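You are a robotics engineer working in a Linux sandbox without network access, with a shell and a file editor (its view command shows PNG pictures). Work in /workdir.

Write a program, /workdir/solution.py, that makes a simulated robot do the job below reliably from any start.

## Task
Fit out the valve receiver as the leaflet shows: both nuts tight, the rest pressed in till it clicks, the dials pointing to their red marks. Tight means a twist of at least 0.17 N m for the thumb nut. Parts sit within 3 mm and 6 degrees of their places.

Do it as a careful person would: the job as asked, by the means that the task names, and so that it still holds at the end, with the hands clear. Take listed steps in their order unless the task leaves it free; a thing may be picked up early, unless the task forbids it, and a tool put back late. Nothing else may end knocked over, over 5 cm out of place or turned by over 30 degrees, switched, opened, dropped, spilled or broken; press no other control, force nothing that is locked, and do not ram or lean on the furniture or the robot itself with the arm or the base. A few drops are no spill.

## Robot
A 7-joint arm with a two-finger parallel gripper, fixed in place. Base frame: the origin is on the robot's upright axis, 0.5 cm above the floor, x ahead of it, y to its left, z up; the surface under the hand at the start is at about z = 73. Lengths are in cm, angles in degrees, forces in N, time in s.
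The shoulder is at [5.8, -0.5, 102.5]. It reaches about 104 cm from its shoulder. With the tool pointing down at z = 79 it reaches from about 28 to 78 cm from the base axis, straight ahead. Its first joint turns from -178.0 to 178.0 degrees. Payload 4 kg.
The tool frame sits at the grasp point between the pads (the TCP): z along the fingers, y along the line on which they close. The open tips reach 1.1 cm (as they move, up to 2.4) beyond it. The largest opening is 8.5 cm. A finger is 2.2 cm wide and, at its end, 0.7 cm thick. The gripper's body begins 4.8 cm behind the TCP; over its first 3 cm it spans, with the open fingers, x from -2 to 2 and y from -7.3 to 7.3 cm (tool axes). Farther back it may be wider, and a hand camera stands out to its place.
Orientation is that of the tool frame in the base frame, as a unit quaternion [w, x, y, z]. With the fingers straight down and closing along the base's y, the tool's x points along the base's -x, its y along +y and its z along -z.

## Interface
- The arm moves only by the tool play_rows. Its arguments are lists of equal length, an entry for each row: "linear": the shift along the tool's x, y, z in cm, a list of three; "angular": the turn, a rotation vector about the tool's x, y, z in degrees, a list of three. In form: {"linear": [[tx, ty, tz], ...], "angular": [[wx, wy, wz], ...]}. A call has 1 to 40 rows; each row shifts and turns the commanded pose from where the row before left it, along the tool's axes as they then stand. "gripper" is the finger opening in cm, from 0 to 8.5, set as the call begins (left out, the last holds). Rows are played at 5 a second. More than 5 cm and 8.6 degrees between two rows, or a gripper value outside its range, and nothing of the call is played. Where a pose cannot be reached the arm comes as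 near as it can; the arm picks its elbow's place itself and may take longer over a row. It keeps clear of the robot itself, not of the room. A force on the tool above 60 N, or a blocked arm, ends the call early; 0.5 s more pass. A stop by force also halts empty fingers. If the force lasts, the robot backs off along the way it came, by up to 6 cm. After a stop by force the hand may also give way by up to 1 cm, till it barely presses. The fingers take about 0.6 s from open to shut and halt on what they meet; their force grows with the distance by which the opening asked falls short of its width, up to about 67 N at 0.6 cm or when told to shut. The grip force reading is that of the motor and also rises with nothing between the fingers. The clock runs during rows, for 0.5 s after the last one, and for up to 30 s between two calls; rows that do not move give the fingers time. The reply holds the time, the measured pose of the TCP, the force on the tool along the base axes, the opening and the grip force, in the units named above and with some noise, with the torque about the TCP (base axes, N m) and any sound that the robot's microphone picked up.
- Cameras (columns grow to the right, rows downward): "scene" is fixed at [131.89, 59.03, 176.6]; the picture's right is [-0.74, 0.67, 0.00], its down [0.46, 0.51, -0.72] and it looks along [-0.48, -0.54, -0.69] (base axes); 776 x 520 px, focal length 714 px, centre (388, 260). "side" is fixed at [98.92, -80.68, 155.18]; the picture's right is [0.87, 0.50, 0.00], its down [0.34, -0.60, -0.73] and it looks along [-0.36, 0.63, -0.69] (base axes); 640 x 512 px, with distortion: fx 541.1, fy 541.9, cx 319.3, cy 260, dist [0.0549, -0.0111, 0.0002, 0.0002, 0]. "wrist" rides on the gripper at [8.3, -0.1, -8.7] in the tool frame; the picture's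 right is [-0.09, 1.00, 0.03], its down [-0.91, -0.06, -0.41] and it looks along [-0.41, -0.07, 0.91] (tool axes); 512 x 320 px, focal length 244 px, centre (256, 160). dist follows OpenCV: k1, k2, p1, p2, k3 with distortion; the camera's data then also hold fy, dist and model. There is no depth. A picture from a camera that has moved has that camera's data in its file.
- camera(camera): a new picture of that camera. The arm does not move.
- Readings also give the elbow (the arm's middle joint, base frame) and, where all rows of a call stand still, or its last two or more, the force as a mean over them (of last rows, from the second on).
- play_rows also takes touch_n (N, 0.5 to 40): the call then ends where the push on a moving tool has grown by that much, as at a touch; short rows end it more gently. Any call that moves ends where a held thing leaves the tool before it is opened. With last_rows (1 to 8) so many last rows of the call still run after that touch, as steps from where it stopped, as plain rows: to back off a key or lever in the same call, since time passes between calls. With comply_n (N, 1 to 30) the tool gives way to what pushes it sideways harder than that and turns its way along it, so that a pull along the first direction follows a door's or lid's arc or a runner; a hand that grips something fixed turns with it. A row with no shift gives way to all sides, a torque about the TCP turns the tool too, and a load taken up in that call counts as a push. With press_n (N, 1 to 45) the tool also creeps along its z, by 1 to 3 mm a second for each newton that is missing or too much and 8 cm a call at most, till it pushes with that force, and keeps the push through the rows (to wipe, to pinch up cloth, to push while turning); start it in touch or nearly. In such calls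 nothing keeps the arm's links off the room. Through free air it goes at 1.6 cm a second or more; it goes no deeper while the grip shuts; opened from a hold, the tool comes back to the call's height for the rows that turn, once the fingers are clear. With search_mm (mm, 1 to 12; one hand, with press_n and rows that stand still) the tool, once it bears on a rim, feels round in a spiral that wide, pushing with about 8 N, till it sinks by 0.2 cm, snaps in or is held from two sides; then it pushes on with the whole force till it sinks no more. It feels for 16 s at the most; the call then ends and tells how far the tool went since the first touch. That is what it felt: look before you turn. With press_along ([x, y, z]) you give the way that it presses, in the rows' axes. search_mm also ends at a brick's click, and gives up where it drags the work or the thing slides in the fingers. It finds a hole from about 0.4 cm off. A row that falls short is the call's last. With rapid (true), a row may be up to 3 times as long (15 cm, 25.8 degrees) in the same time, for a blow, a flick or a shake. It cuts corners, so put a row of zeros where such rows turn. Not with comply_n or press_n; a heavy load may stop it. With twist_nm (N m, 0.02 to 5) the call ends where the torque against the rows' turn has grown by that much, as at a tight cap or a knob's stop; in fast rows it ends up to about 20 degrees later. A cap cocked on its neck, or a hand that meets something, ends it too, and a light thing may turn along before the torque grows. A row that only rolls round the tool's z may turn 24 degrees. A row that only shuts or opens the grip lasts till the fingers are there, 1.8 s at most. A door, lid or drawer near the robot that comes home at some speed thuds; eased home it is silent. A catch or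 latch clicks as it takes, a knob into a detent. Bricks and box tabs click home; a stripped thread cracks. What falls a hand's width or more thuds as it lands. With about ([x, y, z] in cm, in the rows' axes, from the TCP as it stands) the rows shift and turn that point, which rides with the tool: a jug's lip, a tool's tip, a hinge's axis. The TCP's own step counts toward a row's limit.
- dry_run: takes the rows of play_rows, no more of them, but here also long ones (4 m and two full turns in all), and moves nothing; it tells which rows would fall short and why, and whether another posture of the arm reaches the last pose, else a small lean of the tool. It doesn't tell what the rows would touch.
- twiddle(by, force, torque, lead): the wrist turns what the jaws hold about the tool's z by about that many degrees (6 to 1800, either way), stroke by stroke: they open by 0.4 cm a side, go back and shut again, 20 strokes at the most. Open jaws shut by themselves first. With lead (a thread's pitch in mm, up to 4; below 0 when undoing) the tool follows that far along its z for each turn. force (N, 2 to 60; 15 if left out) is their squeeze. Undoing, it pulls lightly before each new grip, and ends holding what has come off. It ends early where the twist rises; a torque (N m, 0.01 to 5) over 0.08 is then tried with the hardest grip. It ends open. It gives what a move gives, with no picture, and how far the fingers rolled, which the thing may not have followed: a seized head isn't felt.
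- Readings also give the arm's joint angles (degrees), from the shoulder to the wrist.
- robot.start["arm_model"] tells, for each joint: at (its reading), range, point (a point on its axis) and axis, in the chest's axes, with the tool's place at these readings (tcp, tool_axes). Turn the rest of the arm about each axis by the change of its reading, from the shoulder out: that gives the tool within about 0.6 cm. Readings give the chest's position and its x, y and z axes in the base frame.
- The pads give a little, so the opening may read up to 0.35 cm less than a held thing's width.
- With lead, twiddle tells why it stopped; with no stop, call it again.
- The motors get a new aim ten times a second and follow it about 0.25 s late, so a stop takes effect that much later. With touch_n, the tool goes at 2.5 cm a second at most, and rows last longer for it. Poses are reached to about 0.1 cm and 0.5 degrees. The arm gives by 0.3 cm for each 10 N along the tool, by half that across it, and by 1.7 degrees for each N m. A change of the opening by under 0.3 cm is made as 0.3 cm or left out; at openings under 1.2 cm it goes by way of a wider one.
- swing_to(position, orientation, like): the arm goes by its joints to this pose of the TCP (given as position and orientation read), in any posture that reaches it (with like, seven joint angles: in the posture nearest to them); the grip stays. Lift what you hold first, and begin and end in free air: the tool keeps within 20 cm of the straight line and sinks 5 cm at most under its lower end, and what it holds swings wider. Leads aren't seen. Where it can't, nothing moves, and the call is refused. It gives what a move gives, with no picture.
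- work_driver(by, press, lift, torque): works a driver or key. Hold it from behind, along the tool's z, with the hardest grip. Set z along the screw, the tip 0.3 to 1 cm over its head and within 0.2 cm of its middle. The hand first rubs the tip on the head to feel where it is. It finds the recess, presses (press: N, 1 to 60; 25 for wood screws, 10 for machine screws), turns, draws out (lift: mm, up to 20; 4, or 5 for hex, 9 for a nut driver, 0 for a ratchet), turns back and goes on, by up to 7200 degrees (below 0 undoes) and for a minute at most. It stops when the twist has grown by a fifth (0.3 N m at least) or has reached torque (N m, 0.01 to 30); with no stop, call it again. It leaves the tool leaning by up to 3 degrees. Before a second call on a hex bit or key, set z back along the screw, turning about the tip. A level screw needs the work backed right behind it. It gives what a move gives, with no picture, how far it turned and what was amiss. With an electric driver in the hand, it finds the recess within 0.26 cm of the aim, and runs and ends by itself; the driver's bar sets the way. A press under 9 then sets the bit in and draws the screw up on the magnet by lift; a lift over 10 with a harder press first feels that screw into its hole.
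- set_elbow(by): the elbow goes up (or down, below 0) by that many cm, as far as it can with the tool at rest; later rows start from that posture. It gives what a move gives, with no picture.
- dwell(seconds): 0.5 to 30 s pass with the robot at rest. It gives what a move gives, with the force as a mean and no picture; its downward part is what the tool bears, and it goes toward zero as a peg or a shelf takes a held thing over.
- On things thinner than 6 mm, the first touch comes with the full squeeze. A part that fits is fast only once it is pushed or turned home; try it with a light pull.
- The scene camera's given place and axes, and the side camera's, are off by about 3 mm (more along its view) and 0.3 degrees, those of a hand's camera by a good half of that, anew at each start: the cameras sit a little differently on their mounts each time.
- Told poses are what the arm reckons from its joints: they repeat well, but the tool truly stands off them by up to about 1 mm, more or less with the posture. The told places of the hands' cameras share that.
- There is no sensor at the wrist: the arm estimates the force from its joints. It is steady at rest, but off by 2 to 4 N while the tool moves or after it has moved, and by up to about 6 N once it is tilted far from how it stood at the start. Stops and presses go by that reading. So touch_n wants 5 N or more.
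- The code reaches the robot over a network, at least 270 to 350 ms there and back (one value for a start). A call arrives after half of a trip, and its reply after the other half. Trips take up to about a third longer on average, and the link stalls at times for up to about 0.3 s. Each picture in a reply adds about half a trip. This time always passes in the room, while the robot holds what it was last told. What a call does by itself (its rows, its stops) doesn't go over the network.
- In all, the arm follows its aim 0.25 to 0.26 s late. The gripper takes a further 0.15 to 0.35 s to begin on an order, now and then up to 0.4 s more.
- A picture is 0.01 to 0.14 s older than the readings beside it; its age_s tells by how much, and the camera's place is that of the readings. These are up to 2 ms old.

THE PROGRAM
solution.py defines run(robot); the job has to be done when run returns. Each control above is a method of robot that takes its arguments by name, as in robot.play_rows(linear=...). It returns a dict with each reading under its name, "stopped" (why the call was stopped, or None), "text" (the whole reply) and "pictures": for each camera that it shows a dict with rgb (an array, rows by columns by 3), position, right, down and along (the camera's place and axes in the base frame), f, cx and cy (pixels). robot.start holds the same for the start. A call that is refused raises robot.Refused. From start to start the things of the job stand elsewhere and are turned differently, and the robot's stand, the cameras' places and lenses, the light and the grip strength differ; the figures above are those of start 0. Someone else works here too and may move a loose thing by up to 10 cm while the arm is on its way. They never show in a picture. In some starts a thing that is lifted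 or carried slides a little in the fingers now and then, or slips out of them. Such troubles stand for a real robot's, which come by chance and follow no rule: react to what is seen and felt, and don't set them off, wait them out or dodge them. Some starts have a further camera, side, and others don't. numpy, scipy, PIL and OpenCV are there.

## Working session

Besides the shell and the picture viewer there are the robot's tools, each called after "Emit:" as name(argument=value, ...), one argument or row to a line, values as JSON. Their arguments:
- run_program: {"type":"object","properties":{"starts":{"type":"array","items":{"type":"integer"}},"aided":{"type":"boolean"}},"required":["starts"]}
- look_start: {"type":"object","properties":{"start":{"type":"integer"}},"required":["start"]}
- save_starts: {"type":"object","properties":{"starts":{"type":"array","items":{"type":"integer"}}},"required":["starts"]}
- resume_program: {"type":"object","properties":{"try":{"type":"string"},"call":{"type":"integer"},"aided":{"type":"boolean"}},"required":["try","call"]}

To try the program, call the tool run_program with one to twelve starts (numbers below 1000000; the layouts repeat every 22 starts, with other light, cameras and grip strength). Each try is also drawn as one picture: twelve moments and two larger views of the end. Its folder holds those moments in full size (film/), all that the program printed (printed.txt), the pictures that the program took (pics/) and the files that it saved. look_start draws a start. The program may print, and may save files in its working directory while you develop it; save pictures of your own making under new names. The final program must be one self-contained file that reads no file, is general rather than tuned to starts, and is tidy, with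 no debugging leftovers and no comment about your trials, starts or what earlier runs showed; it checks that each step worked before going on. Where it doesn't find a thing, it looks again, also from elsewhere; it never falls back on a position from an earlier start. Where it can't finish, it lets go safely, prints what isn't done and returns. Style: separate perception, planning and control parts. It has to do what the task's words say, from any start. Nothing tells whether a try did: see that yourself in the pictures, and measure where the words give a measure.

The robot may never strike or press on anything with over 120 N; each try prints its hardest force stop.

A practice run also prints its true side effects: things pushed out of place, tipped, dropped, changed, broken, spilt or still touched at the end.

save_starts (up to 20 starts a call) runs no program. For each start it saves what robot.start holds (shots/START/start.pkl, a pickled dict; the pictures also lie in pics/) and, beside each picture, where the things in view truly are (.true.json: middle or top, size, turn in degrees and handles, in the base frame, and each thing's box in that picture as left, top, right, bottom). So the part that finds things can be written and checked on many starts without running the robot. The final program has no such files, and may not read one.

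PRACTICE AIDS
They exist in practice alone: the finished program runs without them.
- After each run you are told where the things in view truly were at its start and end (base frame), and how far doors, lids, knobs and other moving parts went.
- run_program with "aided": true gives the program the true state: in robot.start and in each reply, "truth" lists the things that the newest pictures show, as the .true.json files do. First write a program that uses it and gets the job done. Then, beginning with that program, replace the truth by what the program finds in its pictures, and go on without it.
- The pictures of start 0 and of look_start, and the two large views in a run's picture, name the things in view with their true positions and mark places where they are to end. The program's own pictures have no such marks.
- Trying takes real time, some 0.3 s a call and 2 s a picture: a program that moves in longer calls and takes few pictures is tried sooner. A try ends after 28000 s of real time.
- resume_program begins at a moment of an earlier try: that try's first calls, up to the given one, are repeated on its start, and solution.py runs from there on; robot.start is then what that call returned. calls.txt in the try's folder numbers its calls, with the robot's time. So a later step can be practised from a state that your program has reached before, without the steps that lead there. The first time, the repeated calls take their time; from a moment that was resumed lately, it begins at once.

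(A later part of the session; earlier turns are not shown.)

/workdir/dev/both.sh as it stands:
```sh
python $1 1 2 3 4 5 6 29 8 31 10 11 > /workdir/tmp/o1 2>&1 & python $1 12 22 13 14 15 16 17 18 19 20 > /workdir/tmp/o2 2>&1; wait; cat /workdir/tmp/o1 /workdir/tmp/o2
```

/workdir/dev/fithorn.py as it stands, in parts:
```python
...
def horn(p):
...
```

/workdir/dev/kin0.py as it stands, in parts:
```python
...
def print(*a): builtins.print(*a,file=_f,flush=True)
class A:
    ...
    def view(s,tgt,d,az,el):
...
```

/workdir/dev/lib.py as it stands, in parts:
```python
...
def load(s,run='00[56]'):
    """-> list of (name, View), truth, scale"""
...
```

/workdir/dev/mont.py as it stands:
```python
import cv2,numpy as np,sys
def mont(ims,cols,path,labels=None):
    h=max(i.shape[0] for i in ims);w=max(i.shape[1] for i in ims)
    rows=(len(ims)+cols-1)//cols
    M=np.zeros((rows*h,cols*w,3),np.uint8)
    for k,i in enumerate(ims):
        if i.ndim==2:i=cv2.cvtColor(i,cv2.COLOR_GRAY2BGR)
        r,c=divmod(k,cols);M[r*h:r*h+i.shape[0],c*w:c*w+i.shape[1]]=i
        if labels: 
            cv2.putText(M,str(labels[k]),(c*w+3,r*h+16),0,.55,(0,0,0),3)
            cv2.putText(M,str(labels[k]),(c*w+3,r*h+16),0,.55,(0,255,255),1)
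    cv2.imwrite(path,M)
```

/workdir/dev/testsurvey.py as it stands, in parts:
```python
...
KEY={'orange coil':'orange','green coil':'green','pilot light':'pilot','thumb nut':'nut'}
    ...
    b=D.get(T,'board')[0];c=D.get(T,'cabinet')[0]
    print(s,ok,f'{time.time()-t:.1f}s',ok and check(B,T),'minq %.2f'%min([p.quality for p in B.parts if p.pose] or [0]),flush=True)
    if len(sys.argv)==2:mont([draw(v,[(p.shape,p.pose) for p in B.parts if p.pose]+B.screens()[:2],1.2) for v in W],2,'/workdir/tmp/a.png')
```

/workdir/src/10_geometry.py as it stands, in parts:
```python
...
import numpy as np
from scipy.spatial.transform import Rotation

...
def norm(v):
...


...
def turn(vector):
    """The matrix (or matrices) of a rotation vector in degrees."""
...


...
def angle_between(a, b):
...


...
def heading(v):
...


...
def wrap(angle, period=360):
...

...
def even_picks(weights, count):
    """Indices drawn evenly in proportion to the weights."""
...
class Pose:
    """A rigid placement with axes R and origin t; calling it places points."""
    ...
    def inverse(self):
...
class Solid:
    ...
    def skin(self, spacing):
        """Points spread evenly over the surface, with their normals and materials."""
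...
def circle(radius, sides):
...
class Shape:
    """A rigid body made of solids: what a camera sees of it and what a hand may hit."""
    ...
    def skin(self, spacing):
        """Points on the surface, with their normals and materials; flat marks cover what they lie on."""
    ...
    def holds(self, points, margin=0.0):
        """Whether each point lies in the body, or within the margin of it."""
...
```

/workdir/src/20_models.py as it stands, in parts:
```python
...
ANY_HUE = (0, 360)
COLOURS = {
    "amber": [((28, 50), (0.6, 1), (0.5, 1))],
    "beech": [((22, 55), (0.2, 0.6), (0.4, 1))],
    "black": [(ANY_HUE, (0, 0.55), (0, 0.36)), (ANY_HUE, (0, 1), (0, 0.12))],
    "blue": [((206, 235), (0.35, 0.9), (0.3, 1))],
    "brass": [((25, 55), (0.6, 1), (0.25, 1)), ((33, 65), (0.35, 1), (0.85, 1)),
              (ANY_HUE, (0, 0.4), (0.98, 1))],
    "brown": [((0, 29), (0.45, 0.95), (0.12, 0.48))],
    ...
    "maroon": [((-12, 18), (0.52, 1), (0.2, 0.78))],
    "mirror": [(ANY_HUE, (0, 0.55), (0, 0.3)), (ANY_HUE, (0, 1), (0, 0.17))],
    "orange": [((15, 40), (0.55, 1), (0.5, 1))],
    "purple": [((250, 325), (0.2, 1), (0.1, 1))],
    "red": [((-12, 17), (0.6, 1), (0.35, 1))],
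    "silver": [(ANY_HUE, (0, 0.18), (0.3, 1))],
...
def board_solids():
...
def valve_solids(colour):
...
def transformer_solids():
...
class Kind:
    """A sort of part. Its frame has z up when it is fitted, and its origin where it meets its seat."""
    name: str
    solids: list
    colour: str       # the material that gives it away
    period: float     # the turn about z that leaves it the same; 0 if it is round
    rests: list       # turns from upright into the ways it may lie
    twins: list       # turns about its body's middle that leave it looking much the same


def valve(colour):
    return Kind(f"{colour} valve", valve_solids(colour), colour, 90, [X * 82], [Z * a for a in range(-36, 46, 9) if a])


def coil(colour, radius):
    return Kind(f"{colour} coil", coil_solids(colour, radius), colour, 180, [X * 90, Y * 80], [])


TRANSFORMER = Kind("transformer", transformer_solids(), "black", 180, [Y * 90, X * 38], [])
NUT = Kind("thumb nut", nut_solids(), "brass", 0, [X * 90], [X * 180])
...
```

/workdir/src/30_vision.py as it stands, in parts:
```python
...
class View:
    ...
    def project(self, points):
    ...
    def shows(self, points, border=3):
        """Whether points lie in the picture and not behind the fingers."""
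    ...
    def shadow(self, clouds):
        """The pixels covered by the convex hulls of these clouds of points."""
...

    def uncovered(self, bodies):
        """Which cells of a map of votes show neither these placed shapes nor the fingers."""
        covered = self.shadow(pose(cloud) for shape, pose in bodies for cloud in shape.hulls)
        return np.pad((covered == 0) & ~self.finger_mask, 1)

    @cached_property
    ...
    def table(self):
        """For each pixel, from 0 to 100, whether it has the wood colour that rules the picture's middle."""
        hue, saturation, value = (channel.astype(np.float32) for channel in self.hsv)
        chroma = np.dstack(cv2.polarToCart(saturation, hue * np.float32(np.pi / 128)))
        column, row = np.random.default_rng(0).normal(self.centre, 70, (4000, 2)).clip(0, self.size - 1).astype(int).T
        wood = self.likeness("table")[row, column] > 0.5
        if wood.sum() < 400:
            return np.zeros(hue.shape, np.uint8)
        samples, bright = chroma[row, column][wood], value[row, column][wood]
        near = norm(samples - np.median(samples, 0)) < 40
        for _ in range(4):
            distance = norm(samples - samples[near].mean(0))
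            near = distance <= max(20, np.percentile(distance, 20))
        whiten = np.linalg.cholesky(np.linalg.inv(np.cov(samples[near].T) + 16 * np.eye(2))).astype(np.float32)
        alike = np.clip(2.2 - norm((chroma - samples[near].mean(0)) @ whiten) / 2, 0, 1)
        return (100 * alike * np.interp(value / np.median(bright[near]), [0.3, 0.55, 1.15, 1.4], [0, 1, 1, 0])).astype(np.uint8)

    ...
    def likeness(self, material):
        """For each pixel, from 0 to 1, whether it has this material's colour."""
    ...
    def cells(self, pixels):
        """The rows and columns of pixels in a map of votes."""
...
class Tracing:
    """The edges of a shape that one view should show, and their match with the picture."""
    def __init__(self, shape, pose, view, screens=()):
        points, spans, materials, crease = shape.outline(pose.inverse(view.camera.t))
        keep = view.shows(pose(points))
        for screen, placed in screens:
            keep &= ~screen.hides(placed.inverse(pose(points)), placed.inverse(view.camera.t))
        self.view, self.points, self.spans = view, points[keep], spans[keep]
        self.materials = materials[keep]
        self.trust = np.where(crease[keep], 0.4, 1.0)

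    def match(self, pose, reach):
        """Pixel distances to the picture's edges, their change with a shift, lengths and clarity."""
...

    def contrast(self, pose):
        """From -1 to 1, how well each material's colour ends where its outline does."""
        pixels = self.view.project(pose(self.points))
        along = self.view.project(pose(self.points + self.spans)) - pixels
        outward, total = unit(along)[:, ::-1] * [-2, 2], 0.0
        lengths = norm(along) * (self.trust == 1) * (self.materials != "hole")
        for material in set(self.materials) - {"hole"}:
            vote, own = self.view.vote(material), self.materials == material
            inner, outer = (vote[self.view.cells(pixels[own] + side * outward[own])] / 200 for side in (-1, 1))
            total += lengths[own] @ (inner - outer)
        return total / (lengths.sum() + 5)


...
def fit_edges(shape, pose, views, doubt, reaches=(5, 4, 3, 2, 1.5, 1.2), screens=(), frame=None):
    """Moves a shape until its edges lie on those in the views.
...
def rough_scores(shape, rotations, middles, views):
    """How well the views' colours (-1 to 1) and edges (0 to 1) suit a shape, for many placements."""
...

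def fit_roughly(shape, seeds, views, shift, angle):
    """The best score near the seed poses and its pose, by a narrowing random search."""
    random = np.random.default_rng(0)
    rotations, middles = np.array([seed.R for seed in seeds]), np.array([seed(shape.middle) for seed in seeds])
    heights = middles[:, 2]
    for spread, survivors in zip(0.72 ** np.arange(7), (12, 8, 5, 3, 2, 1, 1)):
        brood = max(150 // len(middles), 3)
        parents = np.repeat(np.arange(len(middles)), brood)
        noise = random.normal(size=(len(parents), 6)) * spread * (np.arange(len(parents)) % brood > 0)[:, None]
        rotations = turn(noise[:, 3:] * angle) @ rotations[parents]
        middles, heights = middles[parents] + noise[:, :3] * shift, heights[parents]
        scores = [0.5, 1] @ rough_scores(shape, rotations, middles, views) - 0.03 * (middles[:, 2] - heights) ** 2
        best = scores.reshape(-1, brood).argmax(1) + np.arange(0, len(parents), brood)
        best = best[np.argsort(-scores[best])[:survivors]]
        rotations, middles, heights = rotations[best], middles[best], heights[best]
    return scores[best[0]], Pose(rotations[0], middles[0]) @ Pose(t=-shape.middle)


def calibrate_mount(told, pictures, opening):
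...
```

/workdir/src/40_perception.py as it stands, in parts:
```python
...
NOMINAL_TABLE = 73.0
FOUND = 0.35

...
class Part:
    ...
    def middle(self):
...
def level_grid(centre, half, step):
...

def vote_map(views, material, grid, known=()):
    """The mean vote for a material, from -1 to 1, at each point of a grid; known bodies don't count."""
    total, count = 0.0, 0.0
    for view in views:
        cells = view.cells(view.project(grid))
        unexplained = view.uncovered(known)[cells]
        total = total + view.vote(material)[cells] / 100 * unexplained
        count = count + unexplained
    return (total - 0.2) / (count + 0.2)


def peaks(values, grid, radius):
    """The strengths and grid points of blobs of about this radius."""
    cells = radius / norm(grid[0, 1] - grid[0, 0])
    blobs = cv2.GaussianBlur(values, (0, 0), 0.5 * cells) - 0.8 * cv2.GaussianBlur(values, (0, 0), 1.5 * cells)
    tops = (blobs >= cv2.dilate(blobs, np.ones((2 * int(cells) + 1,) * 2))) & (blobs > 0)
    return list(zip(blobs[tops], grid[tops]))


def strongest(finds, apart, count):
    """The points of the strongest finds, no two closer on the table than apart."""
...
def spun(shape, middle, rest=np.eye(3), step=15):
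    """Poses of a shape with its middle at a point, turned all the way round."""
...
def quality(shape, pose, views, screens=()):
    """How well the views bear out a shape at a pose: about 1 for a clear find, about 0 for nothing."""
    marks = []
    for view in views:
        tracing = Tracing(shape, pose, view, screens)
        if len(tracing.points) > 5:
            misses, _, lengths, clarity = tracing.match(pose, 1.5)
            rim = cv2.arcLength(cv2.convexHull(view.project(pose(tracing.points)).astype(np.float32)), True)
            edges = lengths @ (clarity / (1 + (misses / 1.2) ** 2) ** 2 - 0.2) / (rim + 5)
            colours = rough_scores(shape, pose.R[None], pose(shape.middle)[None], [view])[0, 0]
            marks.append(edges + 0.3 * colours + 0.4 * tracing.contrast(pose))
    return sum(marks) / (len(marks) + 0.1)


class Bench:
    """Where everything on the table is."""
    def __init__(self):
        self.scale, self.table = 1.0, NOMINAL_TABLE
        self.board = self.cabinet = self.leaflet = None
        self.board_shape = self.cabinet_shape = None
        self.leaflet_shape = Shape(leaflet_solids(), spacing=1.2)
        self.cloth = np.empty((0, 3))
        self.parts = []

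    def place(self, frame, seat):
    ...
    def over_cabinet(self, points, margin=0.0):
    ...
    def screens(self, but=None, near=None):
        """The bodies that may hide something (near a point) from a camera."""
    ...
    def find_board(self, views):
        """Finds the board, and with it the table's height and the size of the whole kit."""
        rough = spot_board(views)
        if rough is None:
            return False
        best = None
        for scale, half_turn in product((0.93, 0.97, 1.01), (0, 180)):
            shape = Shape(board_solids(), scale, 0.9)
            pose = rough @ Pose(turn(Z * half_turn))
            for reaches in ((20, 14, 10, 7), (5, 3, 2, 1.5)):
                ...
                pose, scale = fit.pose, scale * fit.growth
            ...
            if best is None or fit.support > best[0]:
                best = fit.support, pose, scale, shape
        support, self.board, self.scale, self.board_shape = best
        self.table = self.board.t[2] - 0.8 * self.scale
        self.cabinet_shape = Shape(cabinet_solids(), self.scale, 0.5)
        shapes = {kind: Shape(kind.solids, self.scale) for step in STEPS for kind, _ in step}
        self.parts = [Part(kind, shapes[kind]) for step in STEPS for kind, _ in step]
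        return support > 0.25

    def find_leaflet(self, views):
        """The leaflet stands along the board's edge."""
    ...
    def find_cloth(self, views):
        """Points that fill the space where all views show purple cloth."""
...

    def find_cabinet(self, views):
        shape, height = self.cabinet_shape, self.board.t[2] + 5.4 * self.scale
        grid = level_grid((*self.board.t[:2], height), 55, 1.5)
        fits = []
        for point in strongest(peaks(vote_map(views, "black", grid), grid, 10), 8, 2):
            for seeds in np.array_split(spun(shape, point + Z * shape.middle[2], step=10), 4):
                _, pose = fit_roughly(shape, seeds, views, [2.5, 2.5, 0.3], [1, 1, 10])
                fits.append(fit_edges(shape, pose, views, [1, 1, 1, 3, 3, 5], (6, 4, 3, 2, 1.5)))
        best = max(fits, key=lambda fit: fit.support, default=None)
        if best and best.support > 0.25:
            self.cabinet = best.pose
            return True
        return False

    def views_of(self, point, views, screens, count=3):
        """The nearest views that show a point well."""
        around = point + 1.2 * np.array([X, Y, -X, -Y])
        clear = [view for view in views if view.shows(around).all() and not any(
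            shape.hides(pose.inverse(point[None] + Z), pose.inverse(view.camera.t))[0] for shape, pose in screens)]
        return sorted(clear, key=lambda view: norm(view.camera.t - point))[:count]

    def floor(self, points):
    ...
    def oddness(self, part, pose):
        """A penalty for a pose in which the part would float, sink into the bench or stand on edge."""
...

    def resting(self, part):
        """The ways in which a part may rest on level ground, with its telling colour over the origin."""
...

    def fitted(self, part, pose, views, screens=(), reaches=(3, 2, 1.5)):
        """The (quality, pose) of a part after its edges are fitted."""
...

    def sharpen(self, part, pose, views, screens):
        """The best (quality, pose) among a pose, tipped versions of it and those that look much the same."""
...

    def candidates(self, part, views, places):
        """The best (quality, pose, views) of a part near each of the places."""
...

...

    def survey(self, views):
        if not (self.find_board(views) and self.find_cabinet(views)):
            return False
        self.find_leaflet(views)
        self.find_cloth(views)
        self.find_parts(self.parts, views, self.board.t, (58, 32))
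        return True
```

View /workdir/tmp/a.png

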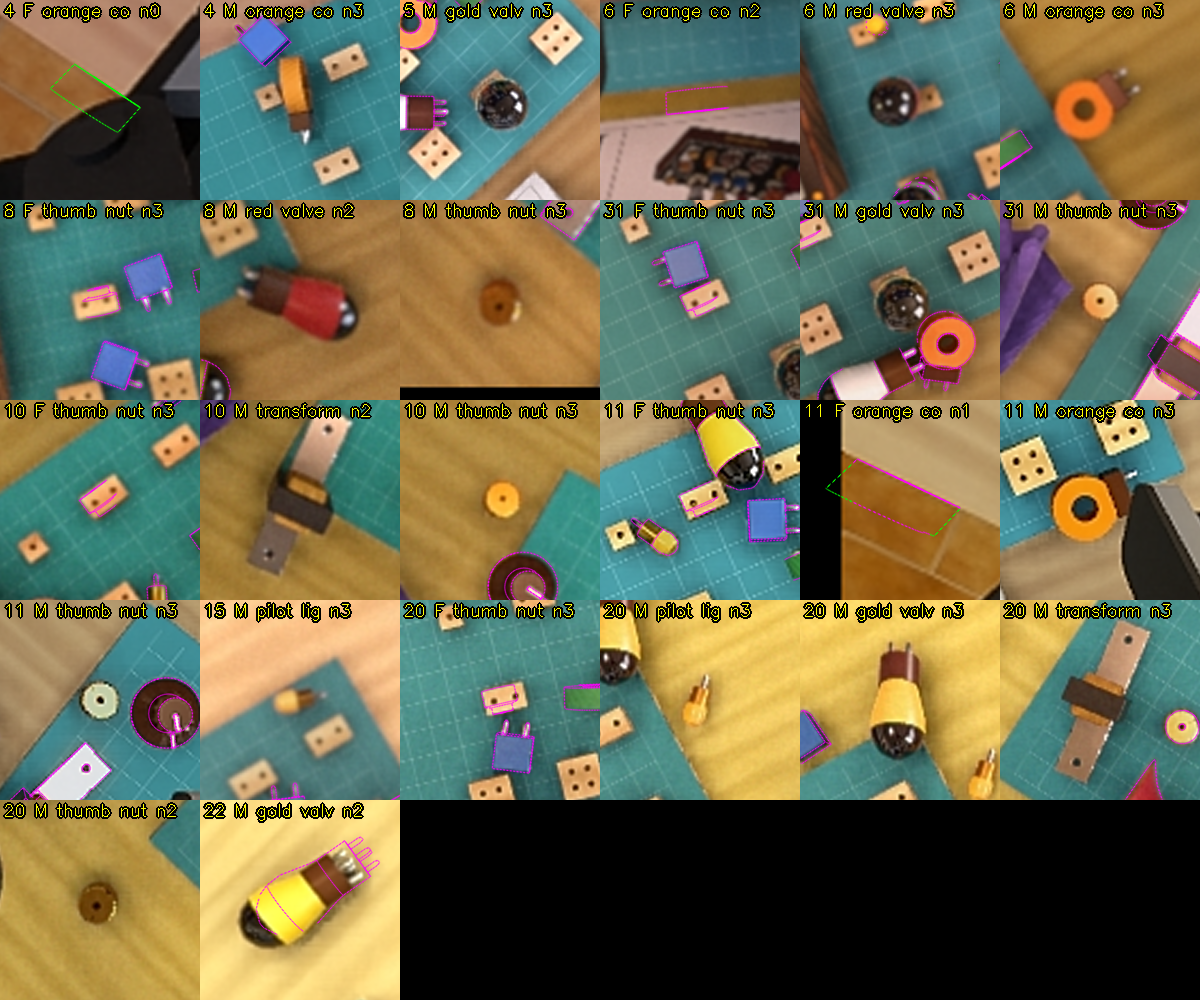

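```bash
cd /workdir && python - <<'EOF'
s=open('src/20_models.py').read()
s=s.replace("    colour: str       # the material that gives it away","    cues: list        # the materials that give it away")
s=s.replace("valve_solids(colour), colour, 90, [X * 82], [Z","valve_solids(colour), [colour, \"mirror\"], 90, [X * 82],\n                [Z").replace("radius), colour, 180","radius), [colour], 180")
s=s.replace('transformer_solids(), "black"','transformer_solids(), ["black", "yellow"]')
for c in('brass','blue','brown','amber','maroon'): s=s.replace(f'_solids(), "{c}",',f'_solids(), ["{c}"],')
s=s.replace('''((33, 65), (0.35, 1), (0.85, 1)),
              (ANY_HUE, (0, 0.4), (0.98, 1))]''','''((30, 65), (0.25, 1), (0.8, 1)),
              (ANY_HUE, (0, 0.4), (0.98, 1))]''').replace('"amber": [((28, 50), (0.6, 1)','"amber": [((27, 50), (0.55, 1)')
open('src/20_models.py','w').write(s)
s=open('src/40_perception.py').read()
a=s.index('    def resting(');b=s.index('    def fitted(')
s=s[:a]+'''    def resting(self, part, cue):
        """The ways in which a part may rest on level ground with one material's middle over the origin."""
        points, labels, names = part.shape.patches
        key = points[labels == names.index(cue)].mean(0)
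        return [Pose(rest, -rest @ key - Z * ((part.shape.vertices - key) @ rest[2]).min())
                for rest in turn(np.array([0 * Z, *part.kind.rests]))], key

'''+s[b:]
a=s.index('    def candidates(');b=s.index('    def survey(')
s=s[:a]+'''    def candidates(self, part, views, cue, point):
        """The (quality, pose, views) of a part for each way in which it may rest at a point."""
        seen = self.views_of(point, views, self.screens(part, point))
        for rest in self.resting(part, cue)[0] if seen else []:
            seeds = [Pose(R, (*point[:2], self.floor(point))) @ rest for R in turn(np.outer(range(0, 360, 10), Z))]
            score, pose = fit_roughly(part.shape, seeds, seen, np.array([0.2, 0.2, 0.1]) * part.shape.radius,
                                      [7, 7, 15], give_up=0.05)
            if score > 0.2:
                yield *self.fitted(part, pose, seen), seen

    def is_free(self, part, pose):
        """Whether a part could be at a pose without being inside something else."""
        points = pose(part.shape.skin(0.5)[0])
        return not any(shape.holds(placed.inverse(points), margin).mean() > 0.3 for shape, placed, margin in [
            (self.holder_shape, self.board, 0.15), *[(*body, 0.3) for body in self.screens(part)]])

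    def places(self, part, cue, views, grid, count):
        """Where over a grid of table points one of the part's materials shows."""
        x, y, _ = np.moveaxis(self.leaflet.inverse(grid), -1, 0)
        open_table = (~self.over_cabinet(grid) & ((np.abs(x) > 21) | (y < 0.5))
                      & (grid[..., :2] @ self.table_sides[:, :2].T + self.table_sides[:, 2] < 2).all(-1))
        rests, key = self.resting(part, cue)
        known = self.screens() + [(self.holder_shape, self.board)] * (cue in ("amber", "brass", "yellow"))
        finds = []
        for height in {round(rest(key)[2] + 0.5 + extra) for rest, extra in [(rests[0], 1), *product(rests, [0])]}:
            votes = np.maximum(vote_map(views, cue, grid + Z * height, known), -0.2) + 0.2
            finds += peaks(votes * open_table, grid + Z * height, min(0.55 * part.shape.radius, 2.2))
        return strongest(finds, 1.5, count)

    def find_parts(self, parts, views, centre, half):
        """Looks for these parts round a point, the large ones first and the clearest finds first."""
        grid = Pose(self.board.R, (*centre[:2], self.table + 0.4))(level_grid((0, 0, 0), half, 0.5))
        for part in parts:
            part.pose, part.quality = None, 0.0
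        tried = {}
        for size, needed in ((3.5, CLEAR), (2.5, CLEAR), (0, CLEAR), (2.5, FOUND), (0, FOUND)):
            wanted = [part for part in parts if part.pose is None and part.shape.radius > size * self.scale]
            finds = []
            for kind, part in {part.kind: part for part in wanted}.items():
                for cue in kind.cues:
                    for point in self.places(part, cue, views, grid, 4 if size > 3 else 7):
                        if (kind, cue, *point) not in tried:
                            tried[kind, cue, *point] = list(self.candidates(part, views, cue, point))
                        finds += [(kind, *find) for find in tried[kind, cue, *point]]
            for kind, mark, pose, seen in sorted(finds, key=lambda find: -find[1]):
                part = next((part for part in wanted if part.kind is kind and part.pose is None), None)
                if part and mark > needed - 0.15 and self.is_free(part, pose):
                    mark, pose = self.sharpen(part, pose, seen, self.screens(part, pose(part.shape.middle)))
                    if mark > needed:
                        part.pose, part.quality = pose, mark

    def find_table(self, views):
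        """The outline of the wood round the board."""
        grid = Pose(self.board.R, (*self.board.t[:2], self.table))(level_grid((0, 0, 0), (70, 45), 1.0))
        wood = sum(np.pad(view.table / 50 - 1, 1)[view.cells(view.project(grid))] * view.shows(grid) for view in views)
        beside_board = (np.abs(self.board.inverse(grid))[..., :2] < self.board_shape.bounds[1, :2] + 5).all(-1)
        areas = cv2.connectedComponents(cv2.morphologyEx(((wood > 0) | beside_board).astype(np.uint8),
                                                         cv2.MORPH_OPEN, np.ones((3, 3))))[1]
        self.table_sides = ConvexHull(grid[areas == areas[70, 45]][:, :2]).equations

'''+s[b:]
s=s.replace("        self.find_leaflet(views)\n","        self.find_table(views)\n        self.find_leaflet(views)\n").replace("FOUND = 0.35","FOUND, CLEAR = 0.35, 0.6").replace("(blobs > 0)","(blobs > 0.04)")
s=s.replace("self.board_shape = self.cabinet_shape = None","self.board_shape = self.holder_shape = self.cabinet_shape = self.table_sides = None")
s=s.replace("        self.cabinet_shape = Shape(","        self.holder_shape = Shape(board_solids()[1:], self.scale)\n        self.cabinet_shape = Shape(")
s=s.replace('''            marks.append(edges + 0.3 * colours + 0.4 * tracing.contrast(pose))
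    return sum(marks) / (len(marks) + 0.1)''','''            total += tracing.share * (edges + 0.3 * colours + 0.4 * tracing.contrast(pose))
            weight += tracing.share
    return total / max(weight + 0.1, 1.0)''').replace("    marks = []\n","    total = weight = 0.0\n")
open('src/40_perception.py','w').write(s)
s=open('src/30_vision.py').read()
s=s.replace("        self.materials = materials[keep]\n","        self.materials, self.share = materials[keep], keep.sum() / (len(keep) + 1e-9)\n")
s=s.replace("def fit_roughly(shape, seeds, views, shift, angle):","def fit_roughly(shape, seeds, views, shift, angle, give_up=-1.0):").replace('''middles[best], heights[best]
''','''middles[best], heights[best]
        if scores[best[0]] < give_up:
            break
''')
open('src/30_vision.py','w').write(s)
s=open('src/10_geometry.py').read()
s=s.replace("from scipy.spatial.transform","from scipy.spatial import ConvexHull\nfrom scipy.spatial.transform")
open('src/10_geometry.py','w').write(s)
EOF
sh dev/both.sh dev/testsurvey.py
```

```text
1 True 11.6s [] minq 0.70
2 True 11.8s [] minq 0.60
3 True 15.4s ['transformer MISSING', 'thumb nut d=0.4 tilt 0+75 q=0.64', 'pilot light MISSING', 'green coil d=0.7 tilt 0+5 q=0.74', 'horn MISSING'] minq 0.59
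4 True 13.0s ['orange coil d=36.1 tilt 79-58 q=0.85'] minq 0.70
5 True 11.1s ['orange coil d=41.7 tilt 91-42 q=0.70'] minq 0.66
6 True 16.0s ['thumb nut d=0.3 tilt 0+19 q=0.93'] minq 0.54
29 True 12.7s [] minq 0.66
8 True 13.2s ['pilot light MISSING'] minq 0.63
31 True 12.7s [] minq 0.61
10 True 13.8s ['transformer MISSING', 'thumb nut MISSING', 'orange coil MISSING'] minq 0.58
11 True 12.0s ['thumb nut d=43.1 tilt 0+75 q=0.43', 'pilot light MISSING', 'orange coil d=84.1 tilt 91-52 q=0.71'] minq 0.43
12 True 11.1s [] minq 0.67
22 True 12.4s ['gold valve MISSING'] minq 0.72
13 True 12.7s ['condenser d=1.1 tilt 113+64 q=0.44', 'pilot light d=0.3 tilt 87-15 q=0.47'] minq 0.44
14 True 14.0s [] minq 0.60
15 True 16.5s [] minq 0.47
16 True 12.2s [] minq 0.76
17 True 26.5s [] minq 0.45
18 True 12.9s ['orange coil MISSING'] minq 0.63
19 True 11.0s ['pilot light d=30.1 tilt 87+0 q=0.36', 'orange coil d=20.6 tilt 82-61 q=0.83'] minq 0.36
20 True 13.2s ['transformer MISSING', 'pilot light MISSING', 'orange coil d=34.8 tilt 100-81 q=0.77', 'gold valve MISSING'] minq 0.72
```

```bash
cd /workdir && cat > tmp/t6.py <<'EOF'
import sys;sys.path.insert(0,'/workdir/dev')
from lib import *
from testsurvey import KEY
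R=pickle.load(open('/workdir/tmp/parts.pkl','rb'))+pickle.load(open('/workdir/tmp/horn.pkl','rb'))
ims=[]
for arg in sys.argv[1:]:
    s,name=arg.split(':');s=int(s)
    V,T,sc=load(s);W=[v for v in V if v.name=='survey'];B=Bench();B.survey(W)
    ps=[p for p in B.parts if name in p.kind.name]
    for p in ps:
        if p.pose:
            se=B.views_of(p.middle,W,B.screens()[:2]);print(arg,'FOUND',p.middle,len(se),rough_scores(p.shape,p.pose.R[None],p.middle[None],se).T,[round(Tracing(p.shape,p.pose,v).contrast(p.pose),2) for v in se],B.oddness(p,p.pose))
        p.pose=None
    grid = Pose(B.board.R, (*B.board.t[:2], B.table + 0.4))(level_grid((0, 0, 0), (58,32), 0.5))
    for r in R:
        if r[1:3]==(s,'00[56]') and name in r[0]:
            po=fit_edges(p.shape,r[3],[V[i] for i in r[4]],[.2]*3+[5]*3).pose;c=po(p.shape.middle);se=B.views_of(c,W,B.screens()[:2])
            print(arg,'TRUE',c,len(se),'q',round(B.fitted(p,po,se)[0],2),rough_scores(p.shape,po.R[None],c[None],se).T)
            for cue in p.kind.cues:
                for i,pt in enumerate(B.places(p,cue,W,grid,20)):
                    if norm((pt-c)[:2])<4:print('   ',cue,i,pt-c,[(round(q,2),round(B.oddness(p,po),2),po(p.shape.middle)-c,int(angle_between(po.axis,Z)),len(se),B.is_free(p,po)) for q,po,se in B.candidates(p,W,cue,pt)])
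EOF
(python tmp/t6.py 4:orange 19:orange 10:transformer 10:nut  8:pilot >tmp/o1 & python tmp/t6.py 20:transformer 20:gold 20:pilot 22:gold 18:orange >tmp/o2; wait; cat tmp/o1 tmp/o2) | sed 's/np.float64//g; s/array//g; s/[()]//g' | cut -c1-200
```

```text
4:orange FOUND [96.09 -0.92 77.06] 1 [[0.82 0.37]] [0.33] 0.07129108843371068
4:orange TRUE [68.3  22.26 77.06] 3 q 0.78 [[0.19 0.48]]
19:orange FOUND [ 68.58 -63.56  77.5 ] 2 [[0.57 0.28]] [0.28, 0.0] 0.0707906140777932
19:orange TRUE [ 58.63 -45.39  75.5 ] 3 q 1.05 [[0.35 0.53]]
10:transformer TRUE [42.72 24.61 76.93] 2 q 0.93 [[0.53 0.45]]
    black 10 [-0.29 -0.51  0.56] [0.94, 0.0, [-0.01,  0.06, -0.11], 0, 2, True, -0.04, 0.16, [-0.2 , -0.07, -0.51], 89, 2, True, 0.28, 0.05, [0.1 , 0.23, 0.98], 19, 2, True]
10:nut FOUND [48.42  0.72 75.67] 2 [[0.55 0.67]] [0.83, 0.77] 0.005782142431583149
10:nut TRUE [48.34  0.6  75.69] 2 q 0.93 [[0.45 0.66]]
    brass 0 [ 0.36 -0.01  0.79] [0.92, 0.0, [ 0.13,  0.11, -0.02], 2, 2, True, 0.68, 0.07, [-0.1 ,  0.06,  0.45], 68, 2, True]
10:nut TRUE [60.25 31.19 75.  ] 3 q 0.79 [[0.96 0.47]]
    brass 8 [ 0.12 -0.35  2.49] [0.74, 0.02, [0.17, 0.03, 0.03], 12, 3, True, 0.58, 0.11, [ 0.3 , -0.  ,  0.37], 64, 3, True]
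8:pilot TRUE [ 68.01 -20.52  75.7 ] 3 q 0.54 [[0.32 0.46]]
    amber 8 [ 0.87 -0.38 -0.23] [0.15, 0.06, [ 1.03, -0.26,  0.62], 20, 3, True, 0.57, 0.0, [0.  , 0.04, 0.  ], 85, 3, True]
20:transformer TRUE [57.35 40.13 75.98] 3 q 0.99 [[0.51 0.5 ]]
    black 8 [ 0.4  -1.95  0.5 ] [1.01, 0.0, [ 0.01,  0.07, -0.01], 0, 3, True, 0.5, 0.02, [ 0.01, -0.05, -0.12], 78, 3, True, 0.38, 0.11, [ 0.02, -0.15,  1.11], 2, 3, True]
    yellow 11 [-0.08  0.05  0.5 ] [1.01, 0.0, [ 0.01,  0.07, -0.02], 0, 3, True, 0.48, 0.02, [ 0.01, -0.06, -0.16], 79, 3, True, -0.02, 0.15, [ 0.21, -0.15,  1.55], 22, 3, True]
20:gold TRUE [ 71.11 -24.48  75.23] 3 q 0.76 [[0.3  0.55]]
    gold 19 [0.38 0.99 0.25] [0.74, 0.01, [ 0.01,  0.02, -0.04], 74, 3, True]
    mirror 10 [-2.62  1.53  1.25] [0.75, 0.01, [ 0.  ,  0.03, -0.02], 74, 3, True]
20:pilot TRUE [ 64.3  -27.05  73.8 ] 3 q 0.58 [[0.57 0.35]]
18:orange TRUE [ 60.91 -31.49  75.62] 3 q 1.02 [[0.69 0.62]]
    orange 7 [-0.14 -0.26 -0.32] [0.19, 0.1, [-1.48,  0.66,  1.88], 16, 3, True, 1.01, 0.0, [ 0.05, -0.05, -0.13], 89, 3, True, -0.26, 0.52, [-0.87,  0.31,  0.44], 91, 3, True]
    orange 18 [-0.72  1.21  1.68] [0.15, 0.17, [-0.18,  2.14,  1.62], 10, 3, True, 1.02, 0.0, [ 0.07, -0.05, -0.12], 89, 3, True, -0.54, 0.95, [-0.18,  0.07, -0.33], 79, 3, True]
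```

```bash
cd /workdir && cat > tmp/t8.py <<'EOF'
import sys;sys.path.insert(0,'/workdir/dev')
from lib import *
ims=[];lab=[]
for s,cues in((20,('gold','black','amber')),(19,('orange',)),(10,('brass',)),(4,('orange',))):
    V,T,sc=load(s);W=[v for v in V if v.name=='survey'];B=Bench();B.find_board(W);B.find_cabinet(W);B.find_table(W);B.find_leaflet(W)
    grid = Pose(B.board.R, (*B.board.t[:2], B.table + 1.9))(level_grid((0, 0, 0), (58,32), 0.2))
    for c in cues:
        m=((vote_map(W,c,grid,B.screens())+1)*120).astype('u1');m=np.dstack([m]*3);m[...,0]|=((grid[..., :2] @ B.table_sides[:, :2].T + B.table_sides[:, 2] > 2).any(-1)*100).astype('u1');ims.append(m.transpose(1,0,2).copy());lab.append((s,c))
mont(ims,2,'/workdir/tmp/a.png',lab)
EOF
python tmp/t8.py
```

```text
(no output)
```

View /workdir/tmp/a.png

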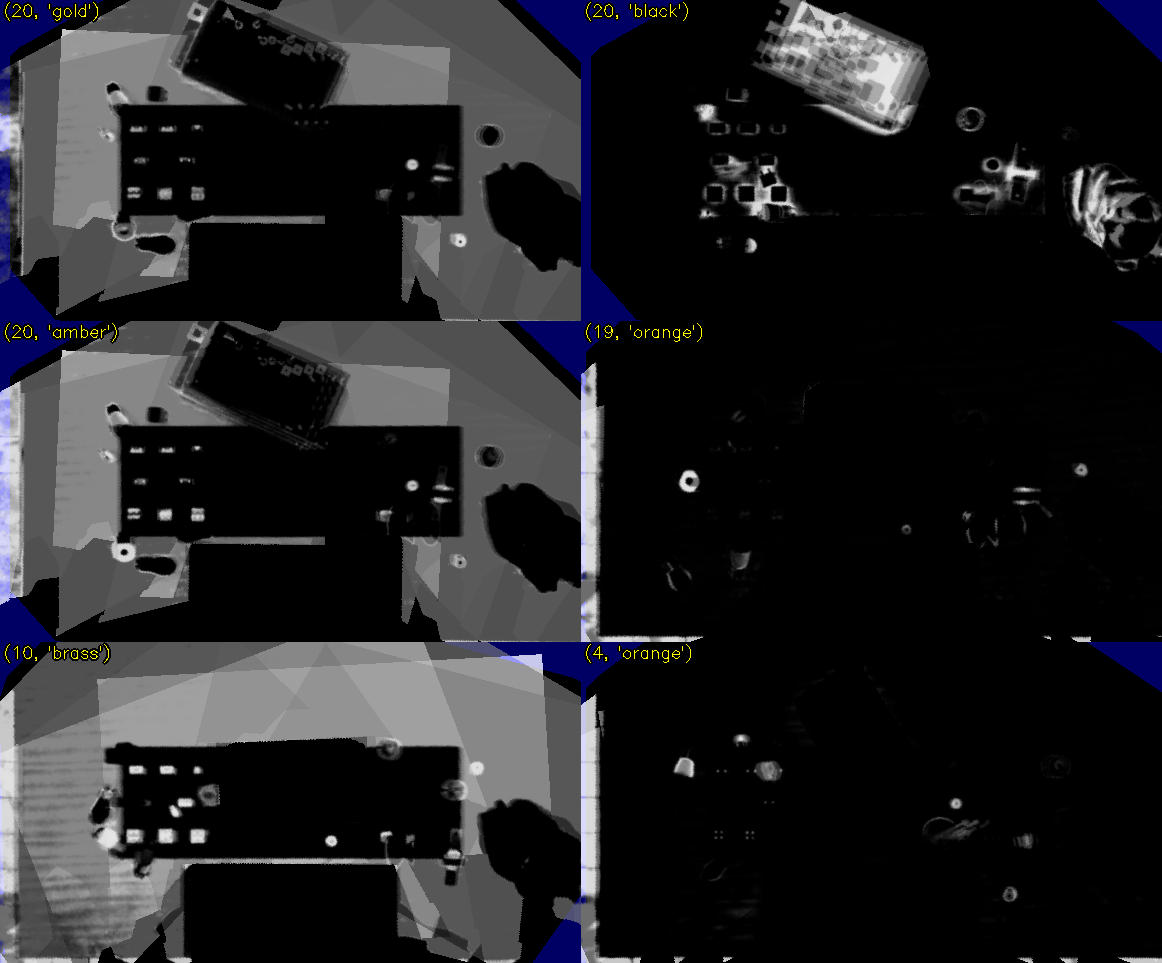

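```bash
cd /workdir && python - <<'EOF'
s=open('src/20_models.py').read()
s=s.replace('"black": [(ANY_HUE, (0, 0.55), (0, 0.36)), (ANY_HUE, (0, 1), (0, 0.12))]','"black": [((-20, 70), (0, 0.58), (0, 0.38)), (ANY_HUE, (0, 0.25), (0, 0.38)), (ANY_HUE, (0, 1), (0, 0.08))]')
s=s.replace('"mirror": [(ANY_HUE, (0, 0.55), (0, 0.3)), (ANY_HUE, (0, 1), (0, 0.17))]','"mirror": [((-20, 70), (0, 0.6), (0, 0.26)), (ANY_HUE, (0, 0.25), (0, 0.35)), (ANY_HUE, (0, 1), (0, 0.15))]')
s=s.replace('"red": [((-12, 17), (0.6, 1)','"red": [((-12, 15), (0.6, 1)')
open('src/20_models.py','w').write(s)
s=open('src/30_vision.py').read()
s=s.replace('''        column, row = np.random.default_rng(0).normal(self.centre, 70, (4000, 2)).clip(0, self.size - 1).astype(int).T
        wood = self.likeness("table")[row, column] > 0.5
        if wood.sum() < 400:
            return np.zeros(hue.shape, np.uint8)
        samples, bright = chroma[row, column][wood], value[row, column][wood]
''','''        row, column = np.nonzero(cv2.erode(self.likeness("table") * ~self.finger_mask, np.ones((15, 15))) > 0.5)
        if len(row) < 4000:
            return np.zeros(hue.shape, np.uint8)
        pick = even_picks(np.exp(-0.5 * (norm(np.c_[column, row] - self.centre) / 80) ** 2), 2000)
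        samples, bright = chroma[row[pick], column[pick]], value[row[pick], column[pick]]
''')
s=s.replace('''    def uncovered(self, bodies):
        """Which cells of a map of votes show neither these placed shapes nor the fingers."""
        covered = self.shadow(pose(cloud) for shape, pose in bodies for cloud in shape.hulls)
        return np.pad((covered == 0) & ~self.finger_mask, 1)
''','''    def uncovered(self, bodies, within=None):
        """Which cells of a map of votes show neither these placed shapes nor the fingers."""
        free = (self.shadow(pose(cloud) for shape, pose in bodies for cloud in shape.hulls) == 0) & ~self.finger_mask
        return np.pad(free if within is None else free & (self.shadow([within]) > 0), 1)
''')
s=s.replace('''    def contrast(self, pose):''','''    def evidence(self, pose):
        """How much more of the outline lies on edges than chance gives, relative to its rim's length."""
        misses, _, lengths, clarity = self.match(pose, 1.5)
        pixels = self.view.project(pose(self.points))
        crowding = np.maximum(1 - norm(pixels[:, None] - pixels) / 3, 0) @ lengths / np.maximum(lengths, 3)
        rim = cv2.arcLength(cv2.convexHull(pixels.astype(np.float32)), True)
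        return lengths / np.maximum(crowding, 1) @ (clarity / (1 + (misses / 1.2) ** 2) ** 2 - 0.2) / (rim + 5)

    def contrast(self, pose):''')
open('src/30_vision.py','w').write(s)
s=open('src/40_perception.py').read()
a=s.index("            misses, _, lengths, clarity");b=s.index("            colours = rough")
s=s[:a]+s[b:]
s=s.replace("(edges + 0.3","(1.2 * tracing.evidence(pose) + 0.3")
s=s.replace("grid, known=()):","grid, known=(), within=None):").replace("view.uncovered(known)","view.uncovered(known, within)")
s=s.replace('''(~self.over_cabinet(grid) & ((np.abs(x) > 21) | (y < 0.5))
                      & (grid[..., :2] @ self.table_sides[:, :2].T + self.table_sides[:, 2] < 2).all(-1))''','''~self.over_cabinet(grid) & ((np.abs(x) > 21) | (y < 0.5)) & (
            cv2.blur(vote_map(views, "purple", grid + Z), (5, 5)) < -0.2)''').replace("grid + Z * height, known)","grid + Z * height, known, self.table_outline)")
s=s.replace("self.table_sides = ConvexHull(grid[areas == areas[70, 45]][:, :2]).equations","""inside = grid[areas == areas[70, 45]]
        self.table_outline = inside[ConvexHull(inside[:, :2]).vertices]""").replace("table_sides","table_outline")
s=s.replace("4 if size > 3 else 7","4 if needed == CLEAR else 12")
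open('src/40_perception.py','w').write(s)
EOF
sed -i "s/,ok and check/,B.cabinet and round(norm(B.cabinet(-2*sc*Z)-c['centre']),1),ok and check/" dev/testsurvey.py; sh dev/both.sh dev/testsurvey.py
```

```text
1 True 11.3s 0.2 [] minq 0.74
2 True 12.5s 0.2 [] minq 0.61
3 True 13.6s 0.2 ['green coil d=0.8 tilt 0+6 q=0.51', 'horn MISSING'] minq 0.51
4 True 12.5s 0.2 [] minq 0.57
5 True 11.2s 0.2 [] minq 0.69
6 True 12.0s 0.2 ['thumb nut d=0.3 tilt 0+16 q=0.97'] minq 0.54
29 True 10.8s 0.2 [] minq 0.67
8 True 11.6s 0.2 [] minq 0.58
31 True 12.7s 5.5 [] minq 0.52
10 True 12.6s 0.3 ['orange coil d=2.0 tilt 63+52 q=0.85'] minq 0.59
11 True 12.0s 0.3 [] minq 0.76
12 True 10.5s 0.2 [] minq 0.70
22 True 12.5s 0.3 ['gold valve MISSING'] minq 0.69
13 True 11.1s 0.2 ['condenser d=1.1 tilt 113+64 q=0.48'] minq 0.48
14 True 11.3s 0.2 [] minq 0.61
15 True 14.9s 0.2 [] minq 0.51
16 True 11.3s 0.3 [] minq 0.77
17 True 19.1s 0.3 [] minq 0.48
18 True 11.6s 0.2 [] minq 0.65
19 True 11.5s 0.2 [] minq 0.79
20 True 13.6s 48.4 [] minq 0.61
```

```bash
cd /workdir && python - <<'EOF'
s=open('src/40_perception.py').read()
a=s.index('    def find_cabinet(');b=s.index('    def views_of(')
s=s[:a]+'''    def find_cabinet(self, views):
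        """Finds the black panel with the white sockets."""
        def fitted(pose):
            return fit_edges(shape, pose, seen, [1, 1, 1, 3, 3, 5], (6, 4, 3, 2, 1.5))

        shape = self.cabinet_shape
        grid = level_grid((*self.board.t[:2], self.board.t[2] + 5.4 * self.scale), 55, 1.5)
        black = vote_map(views, "black", grid, [(self.leaflet_shape, self.leaflet)], self.table_outline)
        for point in strongest(peaks(black, grid, 10), 8, 4):
            seen = self.views_of(point, views, [])
            seeds = np.array_split(spun(shape, point + Z * shape.middle[2], step=10), 4)
            best = max((fitted(fit_roughly(shape, group, seen, [2.5, 2.5, 0.3], [1, 1, 10])[1]) for group in seeds),
                       key=lambda fit: fit.support)
            best = max((fitted(best.pose @ Pose(t=X * slip * self.scale)) for slip in (-5.5, 0, 5.5)),
                       key=lambda fit: fit.support)
            if quality(shape, best.pose, seen) > CLEAR:
                self.cabinet = best.pose
                return True
        return False

'''+s[b:]
a=s.index('    def survey(')
s=s[:a]+'''    def survey(self, views):
        if not self.find_board(views):
            return False
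        self.find_table(views)
        self.find_leaflet(views)
        self.find_cloth(views)
        if not self.find_cabinet(views):
            return False
        self.find_parts(self.parts, views, self.board.t, (58, 32))
        return True
'''
open('src/40_perception.py','w').write(s)
s=open('dev/testsurvey.py').read()
s=s.replace("    if len(sys.argv)==2","    pickle.dump(dict(scale=B.scale,table=B.table,cloth=B.cloth,table_outline=B.table_outline,poses=[p and (p.R,p.t) for p in [B.board,B.cabinet,B.leaflet]+[p.pose for p in B.parts]]),open(f'/workdir/tmp/bench{s}.pkl','wb'))\n    if len(sys.argv)==2").replace(",ok and check",",round(quality(B.cabinet_shape,B.cabinet,B.views_of(B.cabinet.t,W,[])),2),round(quality(B.cabinet_shape,B.cabinet@Pose(t=X*5.5*sc),B.views_of(B.cabinet.t,W,[])),2),ok and check")
open('dev/testsurvey.py','w').write(s)
s=open('src/40_perception.py').read()
s=s.replace('''        support, self.board, self.scale, self.board_shape = best
        self.table = self.board.t[2] - 0.8 * self.scale
''','''        support, self.board, scale = best
        self.set_scale(scale)
        return support > 0.25

    def set_scale(self, scale):
        self.scale, self.table = scale, self.board.t[2] - 0.8 * scale
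        self.board_shape = Shape(board_solids(), self.scale, 0.5)
''').replace("best = fit.support, pose, scale, shape","best = fit.support, pose, scale").replace('''for kind, _ in step]
        return support > 0.25
''','''for kind, _ in step]
''')
open('src/40_perception.py','w').write(s)
EOF
cat >> dev/lib.py <<'EOF'
def bench(s):
    d=pickle.load(open(f'/workdir/tmp/bench{s}.pkl','rb'));B=Bench();P=[p and Pose(*p) for p in d['poses']]
    B.board,B.cabinet,B.leaflet=P[:3];B.set_scale(d['scale']);B.cloth=d['cloth'];B.table_outline=d['table_outline']
    for p,q in zip(B.parts,P[3:]):p.pose=q
    return B
EOF
sh dev/both.sh dev/testsurvey.py | cut -c1-130; cat > tmp/t9.py <<'EOF'
import sys;sys.path.insert(0,'/workdir/dev')
from lib import *
ims=[];lab=[]
for s in D.STARTS:
    B=bench(s);k=2.1;im=np.full((230,300,3),255,'u1');F=B.board.inverse
    def px(P):q=F(P);return np.c_[150-q[:,0]*k,85+q[:,1]*k].astype('i4')
    S=np.array([6,0,74.]);cv2.polylines(im,[px(B.table_outline)],True,(150,200,220))
    for r in(72.8,):cv2.polylines(im,[px(S+circle(r,60))],True,(0,0,255))
    cv2.circle(im,tuple(px(S[None])[0]),5,(0,0,255),-1)
    for sh,po,c in [(B.board_shape,B.board,(200,200,120)),(B.leaflet_shape,B.leaflet,(200,200,200)),(B.cabinet_shape,B.cabinet,(60,60,60)),(B.holder_shape,B.board,(150,220,240))]+[(p.shape,p.pose,(0,0,200) if 'valve' in p.kind.name else (200,0,0)) for p in B.parts if p.pose]:
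        for h in sh.hulls:cv2.fillConvexPoly(im,cv2.convexHull(px(po(h))),c)
    for u in px(B.cloth):im[u[1]%230,u[0]%300]=(200,0,200)
    d={}
    for st in STEPS:
        for kd,se in st:
            P=B.place(B.cabinet,se);cv2.circle(im,tuple(px(P.t[None])[0]),2,(0,255,255) if kd is NUT else (255,255,255),-1);d.setdefault(kd.name.split()[-1][:4],[]).append(int(norm((P.t-S)[:2])))
    print(s,'y-axis vs bearing',int(wrap(heading(B.cabinet.R[:,1])-heading(B.cabinet.t-S))),d)
    ims.append(im);lab.append(s)
mont(ims,4,'/workdir/tmp/a.png',lab)
EOF
python tmp/t9.py
```

```text
1 True 11.8s 0.2 1.94 0.52 [] minq 0.74
2 True 12.9s 0.2 1.72 0.54 [] minq 0.61
3 True 13.9s 0.2 1.38 0.29 ['green coil d=0.8 tilt 0+6 q=0.51', 'horn MISSING'] minq 0.51
4 True 12.8s 0.2 1.82 0.44 [] minq 0.57
5 True 11.3s 0.2 1.91 0.46 [] minq 0.69
6 True 12.0s 0.2 1.45 0.2 ['thumb nut d=0.3 tilt 0+16 q=0.97'] minq 0.54
29 True 10.9s 0.2 1.64 0.35 [] minq 0.67
8 True 12.2s 0.2 1.46 0.29 [] minq 0.58
31 True 12.9s 0.1 1.95 0.61 [] minq 0.52
10 True 12.7s 0.3 1.65 0.39 ['orange coil d=2.0 tilt 63+52 q=0.85'] minq 0.59
11 True 12.6s 0.2 2.11 0.6 [] minq 0.76
12 True 11.6s 0.2 1.95 0.52 [] minq 0.70
22 True 13.2s 0.3 2.22 0.75 ['gold valve MISSING'] minq 0.69
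13 True 12.4s 0.2 1.71 0.42 ['condenser d=1.1 tilt 113+64 q=0.48'] minq 0.48
14 True 12.0s 0.2 1.58 0.38 [] minq 0.61
15 True 16.1s 0.2 1.32 0.27 [] minq 0.51
16 True 11.6s 0.3 1.93 0.58 [] minq 0.77
17 True 20.2s 0.3 1.29 0.25 [] minq 0.48
18 True 12.2s 0.2 1.6 0.4 [] minq 0.65
19 True 11.3s 0.2 2.12 0.6 [] minq 0.79
20 True 11.3s 0.2 1.87 0.49 [] minq 0.61
1 y-axis vs bearing 168 {'tran': [58], 'nut': [54, 62], 'cond': [54, 55], 'dial': [58, 59], 'ligh': [60], 'coil': [52, 48], 'valv': [50, 49, 51], 'horn': [56]}
2 y-axis vs bearing 82 {'tran': [77], 'nut': [77, 76], 'cond': [62, 68], 'dial': [60, 66], 'ligh': [72], 'coil': [54, 55], 'valv': [66, 61, 71], 'horn': [53]}
3 y-axis vs bearing 141 {'tran': [69], 'nut': [66, 73], 'cond': [60, 63], 'dial': [62, 66], 'ligh': [69], 'coil': [54, 51], 'valv': [58, 55, 62], 'horn': [58]}
4 y-axis vs bearing -120 {'tran': [60], 'nut': [58, 63], 'cond': [72, 67], 'dial': [76, 70], 'ligh': [66], 'coil': [78, 77], 'valv': [67, 72, 63], 'horn': [81]}
5 y-axis vs bearing 135 {'tran': [72], 'nut': [69, 75], 'cond': [62, 65], 'dial': [64, 68], 'ligh': [71], 'coil': [55, 52], 'valv': [61, 57, 64], 'horn': [59]}
6 y-axis vs bearing 176 {'tran': [62], 'nut': [58, 67], 'cond': [60, 60], 'dial': [65, 65], 'ligh': [66], 'coil': [59, 55], 'valv': [56, 56, 57], 'horn': [64]}
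29 y-axis vs bearing 105 {'tran': [58], 'nut': [57, 59], 'cond': [44, 49], 'dial': [43, 50], 'ligh': [55], 'coil': [35, 35], 'valv': [46, 41, 51], 'horn': [37]}
8 y-axis vs bearing 166 {'tran': [66], 'nut': [61, 71], 'cond': [61, 62], 'dial': [66, 67], 'ligh': [68], 'coil': [59, 55], 'valv': [58, 56, 59], 'horn': [64]}
31 y-axis vs bearing 82 {'tran': [79], 'nut': [79, 78], 'cond': [64, 70], 'dial': [61, 68], 'ligh': [73], 'coil': [56, 57], 'valv': [68, 63, 73], 'horn': [55]}
10 y-axis vs bearing -170 {'tran': [53], 'nut': [49, 58], 'cond': [54, 53], 'dial': [59, 58], 'ligh': [58], 'coil': [55, 52], 'valv': [49, 51, 49], 'horn': [60]}
11 y-axis vs bearing 81 {'tran': [73], 'nut': [74, 72], 'cond': [58, 64], 'dial': [55, 62], 'ligh': [68], 'coil': [50, 51], 'valv': [62, 57, 67], 'horn': [49]}
12 y-axis vs bearing 87 {'tran': [65], 'nut': [66, 65], 'cond': [52, 57], 'dial': [49, 56], 'ligh': [61], 'coil': [44, 44], 'valv': [55, 50, 60], 'horn': [43]}
22 y-axis vs bearing 100 {'tran': [79], 'nut': [79, 80], 'cond': [65, 70], 'dial': [63, 70], 'ligh': [75], 'coil': [56, 55], 'valv': [67, 61, 72], 'horn': [57]}
13 y-axis vs bearing 80 {'tran': [75], 'nut': [76, 75], 'cond': [61, 67], 'dial': [58, 65], 'ligh': [70], 'coil': [53, 54], 'valv': [65, 60, 70], 'horn': [52]}
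14 y-axis vs bearing -79 {'tran': [48], 'nut': [49, 47], 'cond': [61, 56], 'dial': [63, 56], 'ligh': [51], 'coil': [69, 70], 'valv': [59, 64, 54], 'horn': [69]}
15 y-axis vs bearing 82 {'tran': [73], 'nut': [73, 72], 'cond': [59, 64], 'dial': [57, 63], 'ligh': [68], 'coil': [51, 52], 'valv': [63, 58, 68], 'horn': [50]}
16 y-axis vs bearing -95 {'tran': [56], 'nut': [56, 57], 'cond': [70, 65], 'dial': [72, 66], 'ligh': [61], 'coil': [78, 78], 'valv': [67, 72, 62], 'horn': [79]}
17 y-axis vs bearing -60 {'tran': [54], 'nut': [57, 51], 'cond': [66, 61], 'dial': [66, 60], 'ligh': [56], 'coil': [74, 75], 'valv': [66, 70, 61], 'horn': [72]}
18 y-axis vs bearing -109 {'tran': [48], 'nut': [47, 51], 'cond': [62, 57], 'dial': [66, 59], 'ligh': [54], 'coil': [70, 69], 'valv': [58, 63, 53], 'horn': [72]}
19 y-axis vs bearing 10 {'tran': [64], 'nut': [69, 60], 'cond': [62, 63], 'dial': [56, 58], 'ligh': [59], 'coil': [62, 66], 'valv': [66, 66, 67], 'horn': [58]}
20 y-axis vs bearing -159 {'tran': [68], 'nut': [64, 73], 'cond': [72, 70], 'dial': [77, 75], 'ligh': [73], 'coil': [74, 71], 'valv': [67, 69, 65], 'horn': [79]}
```

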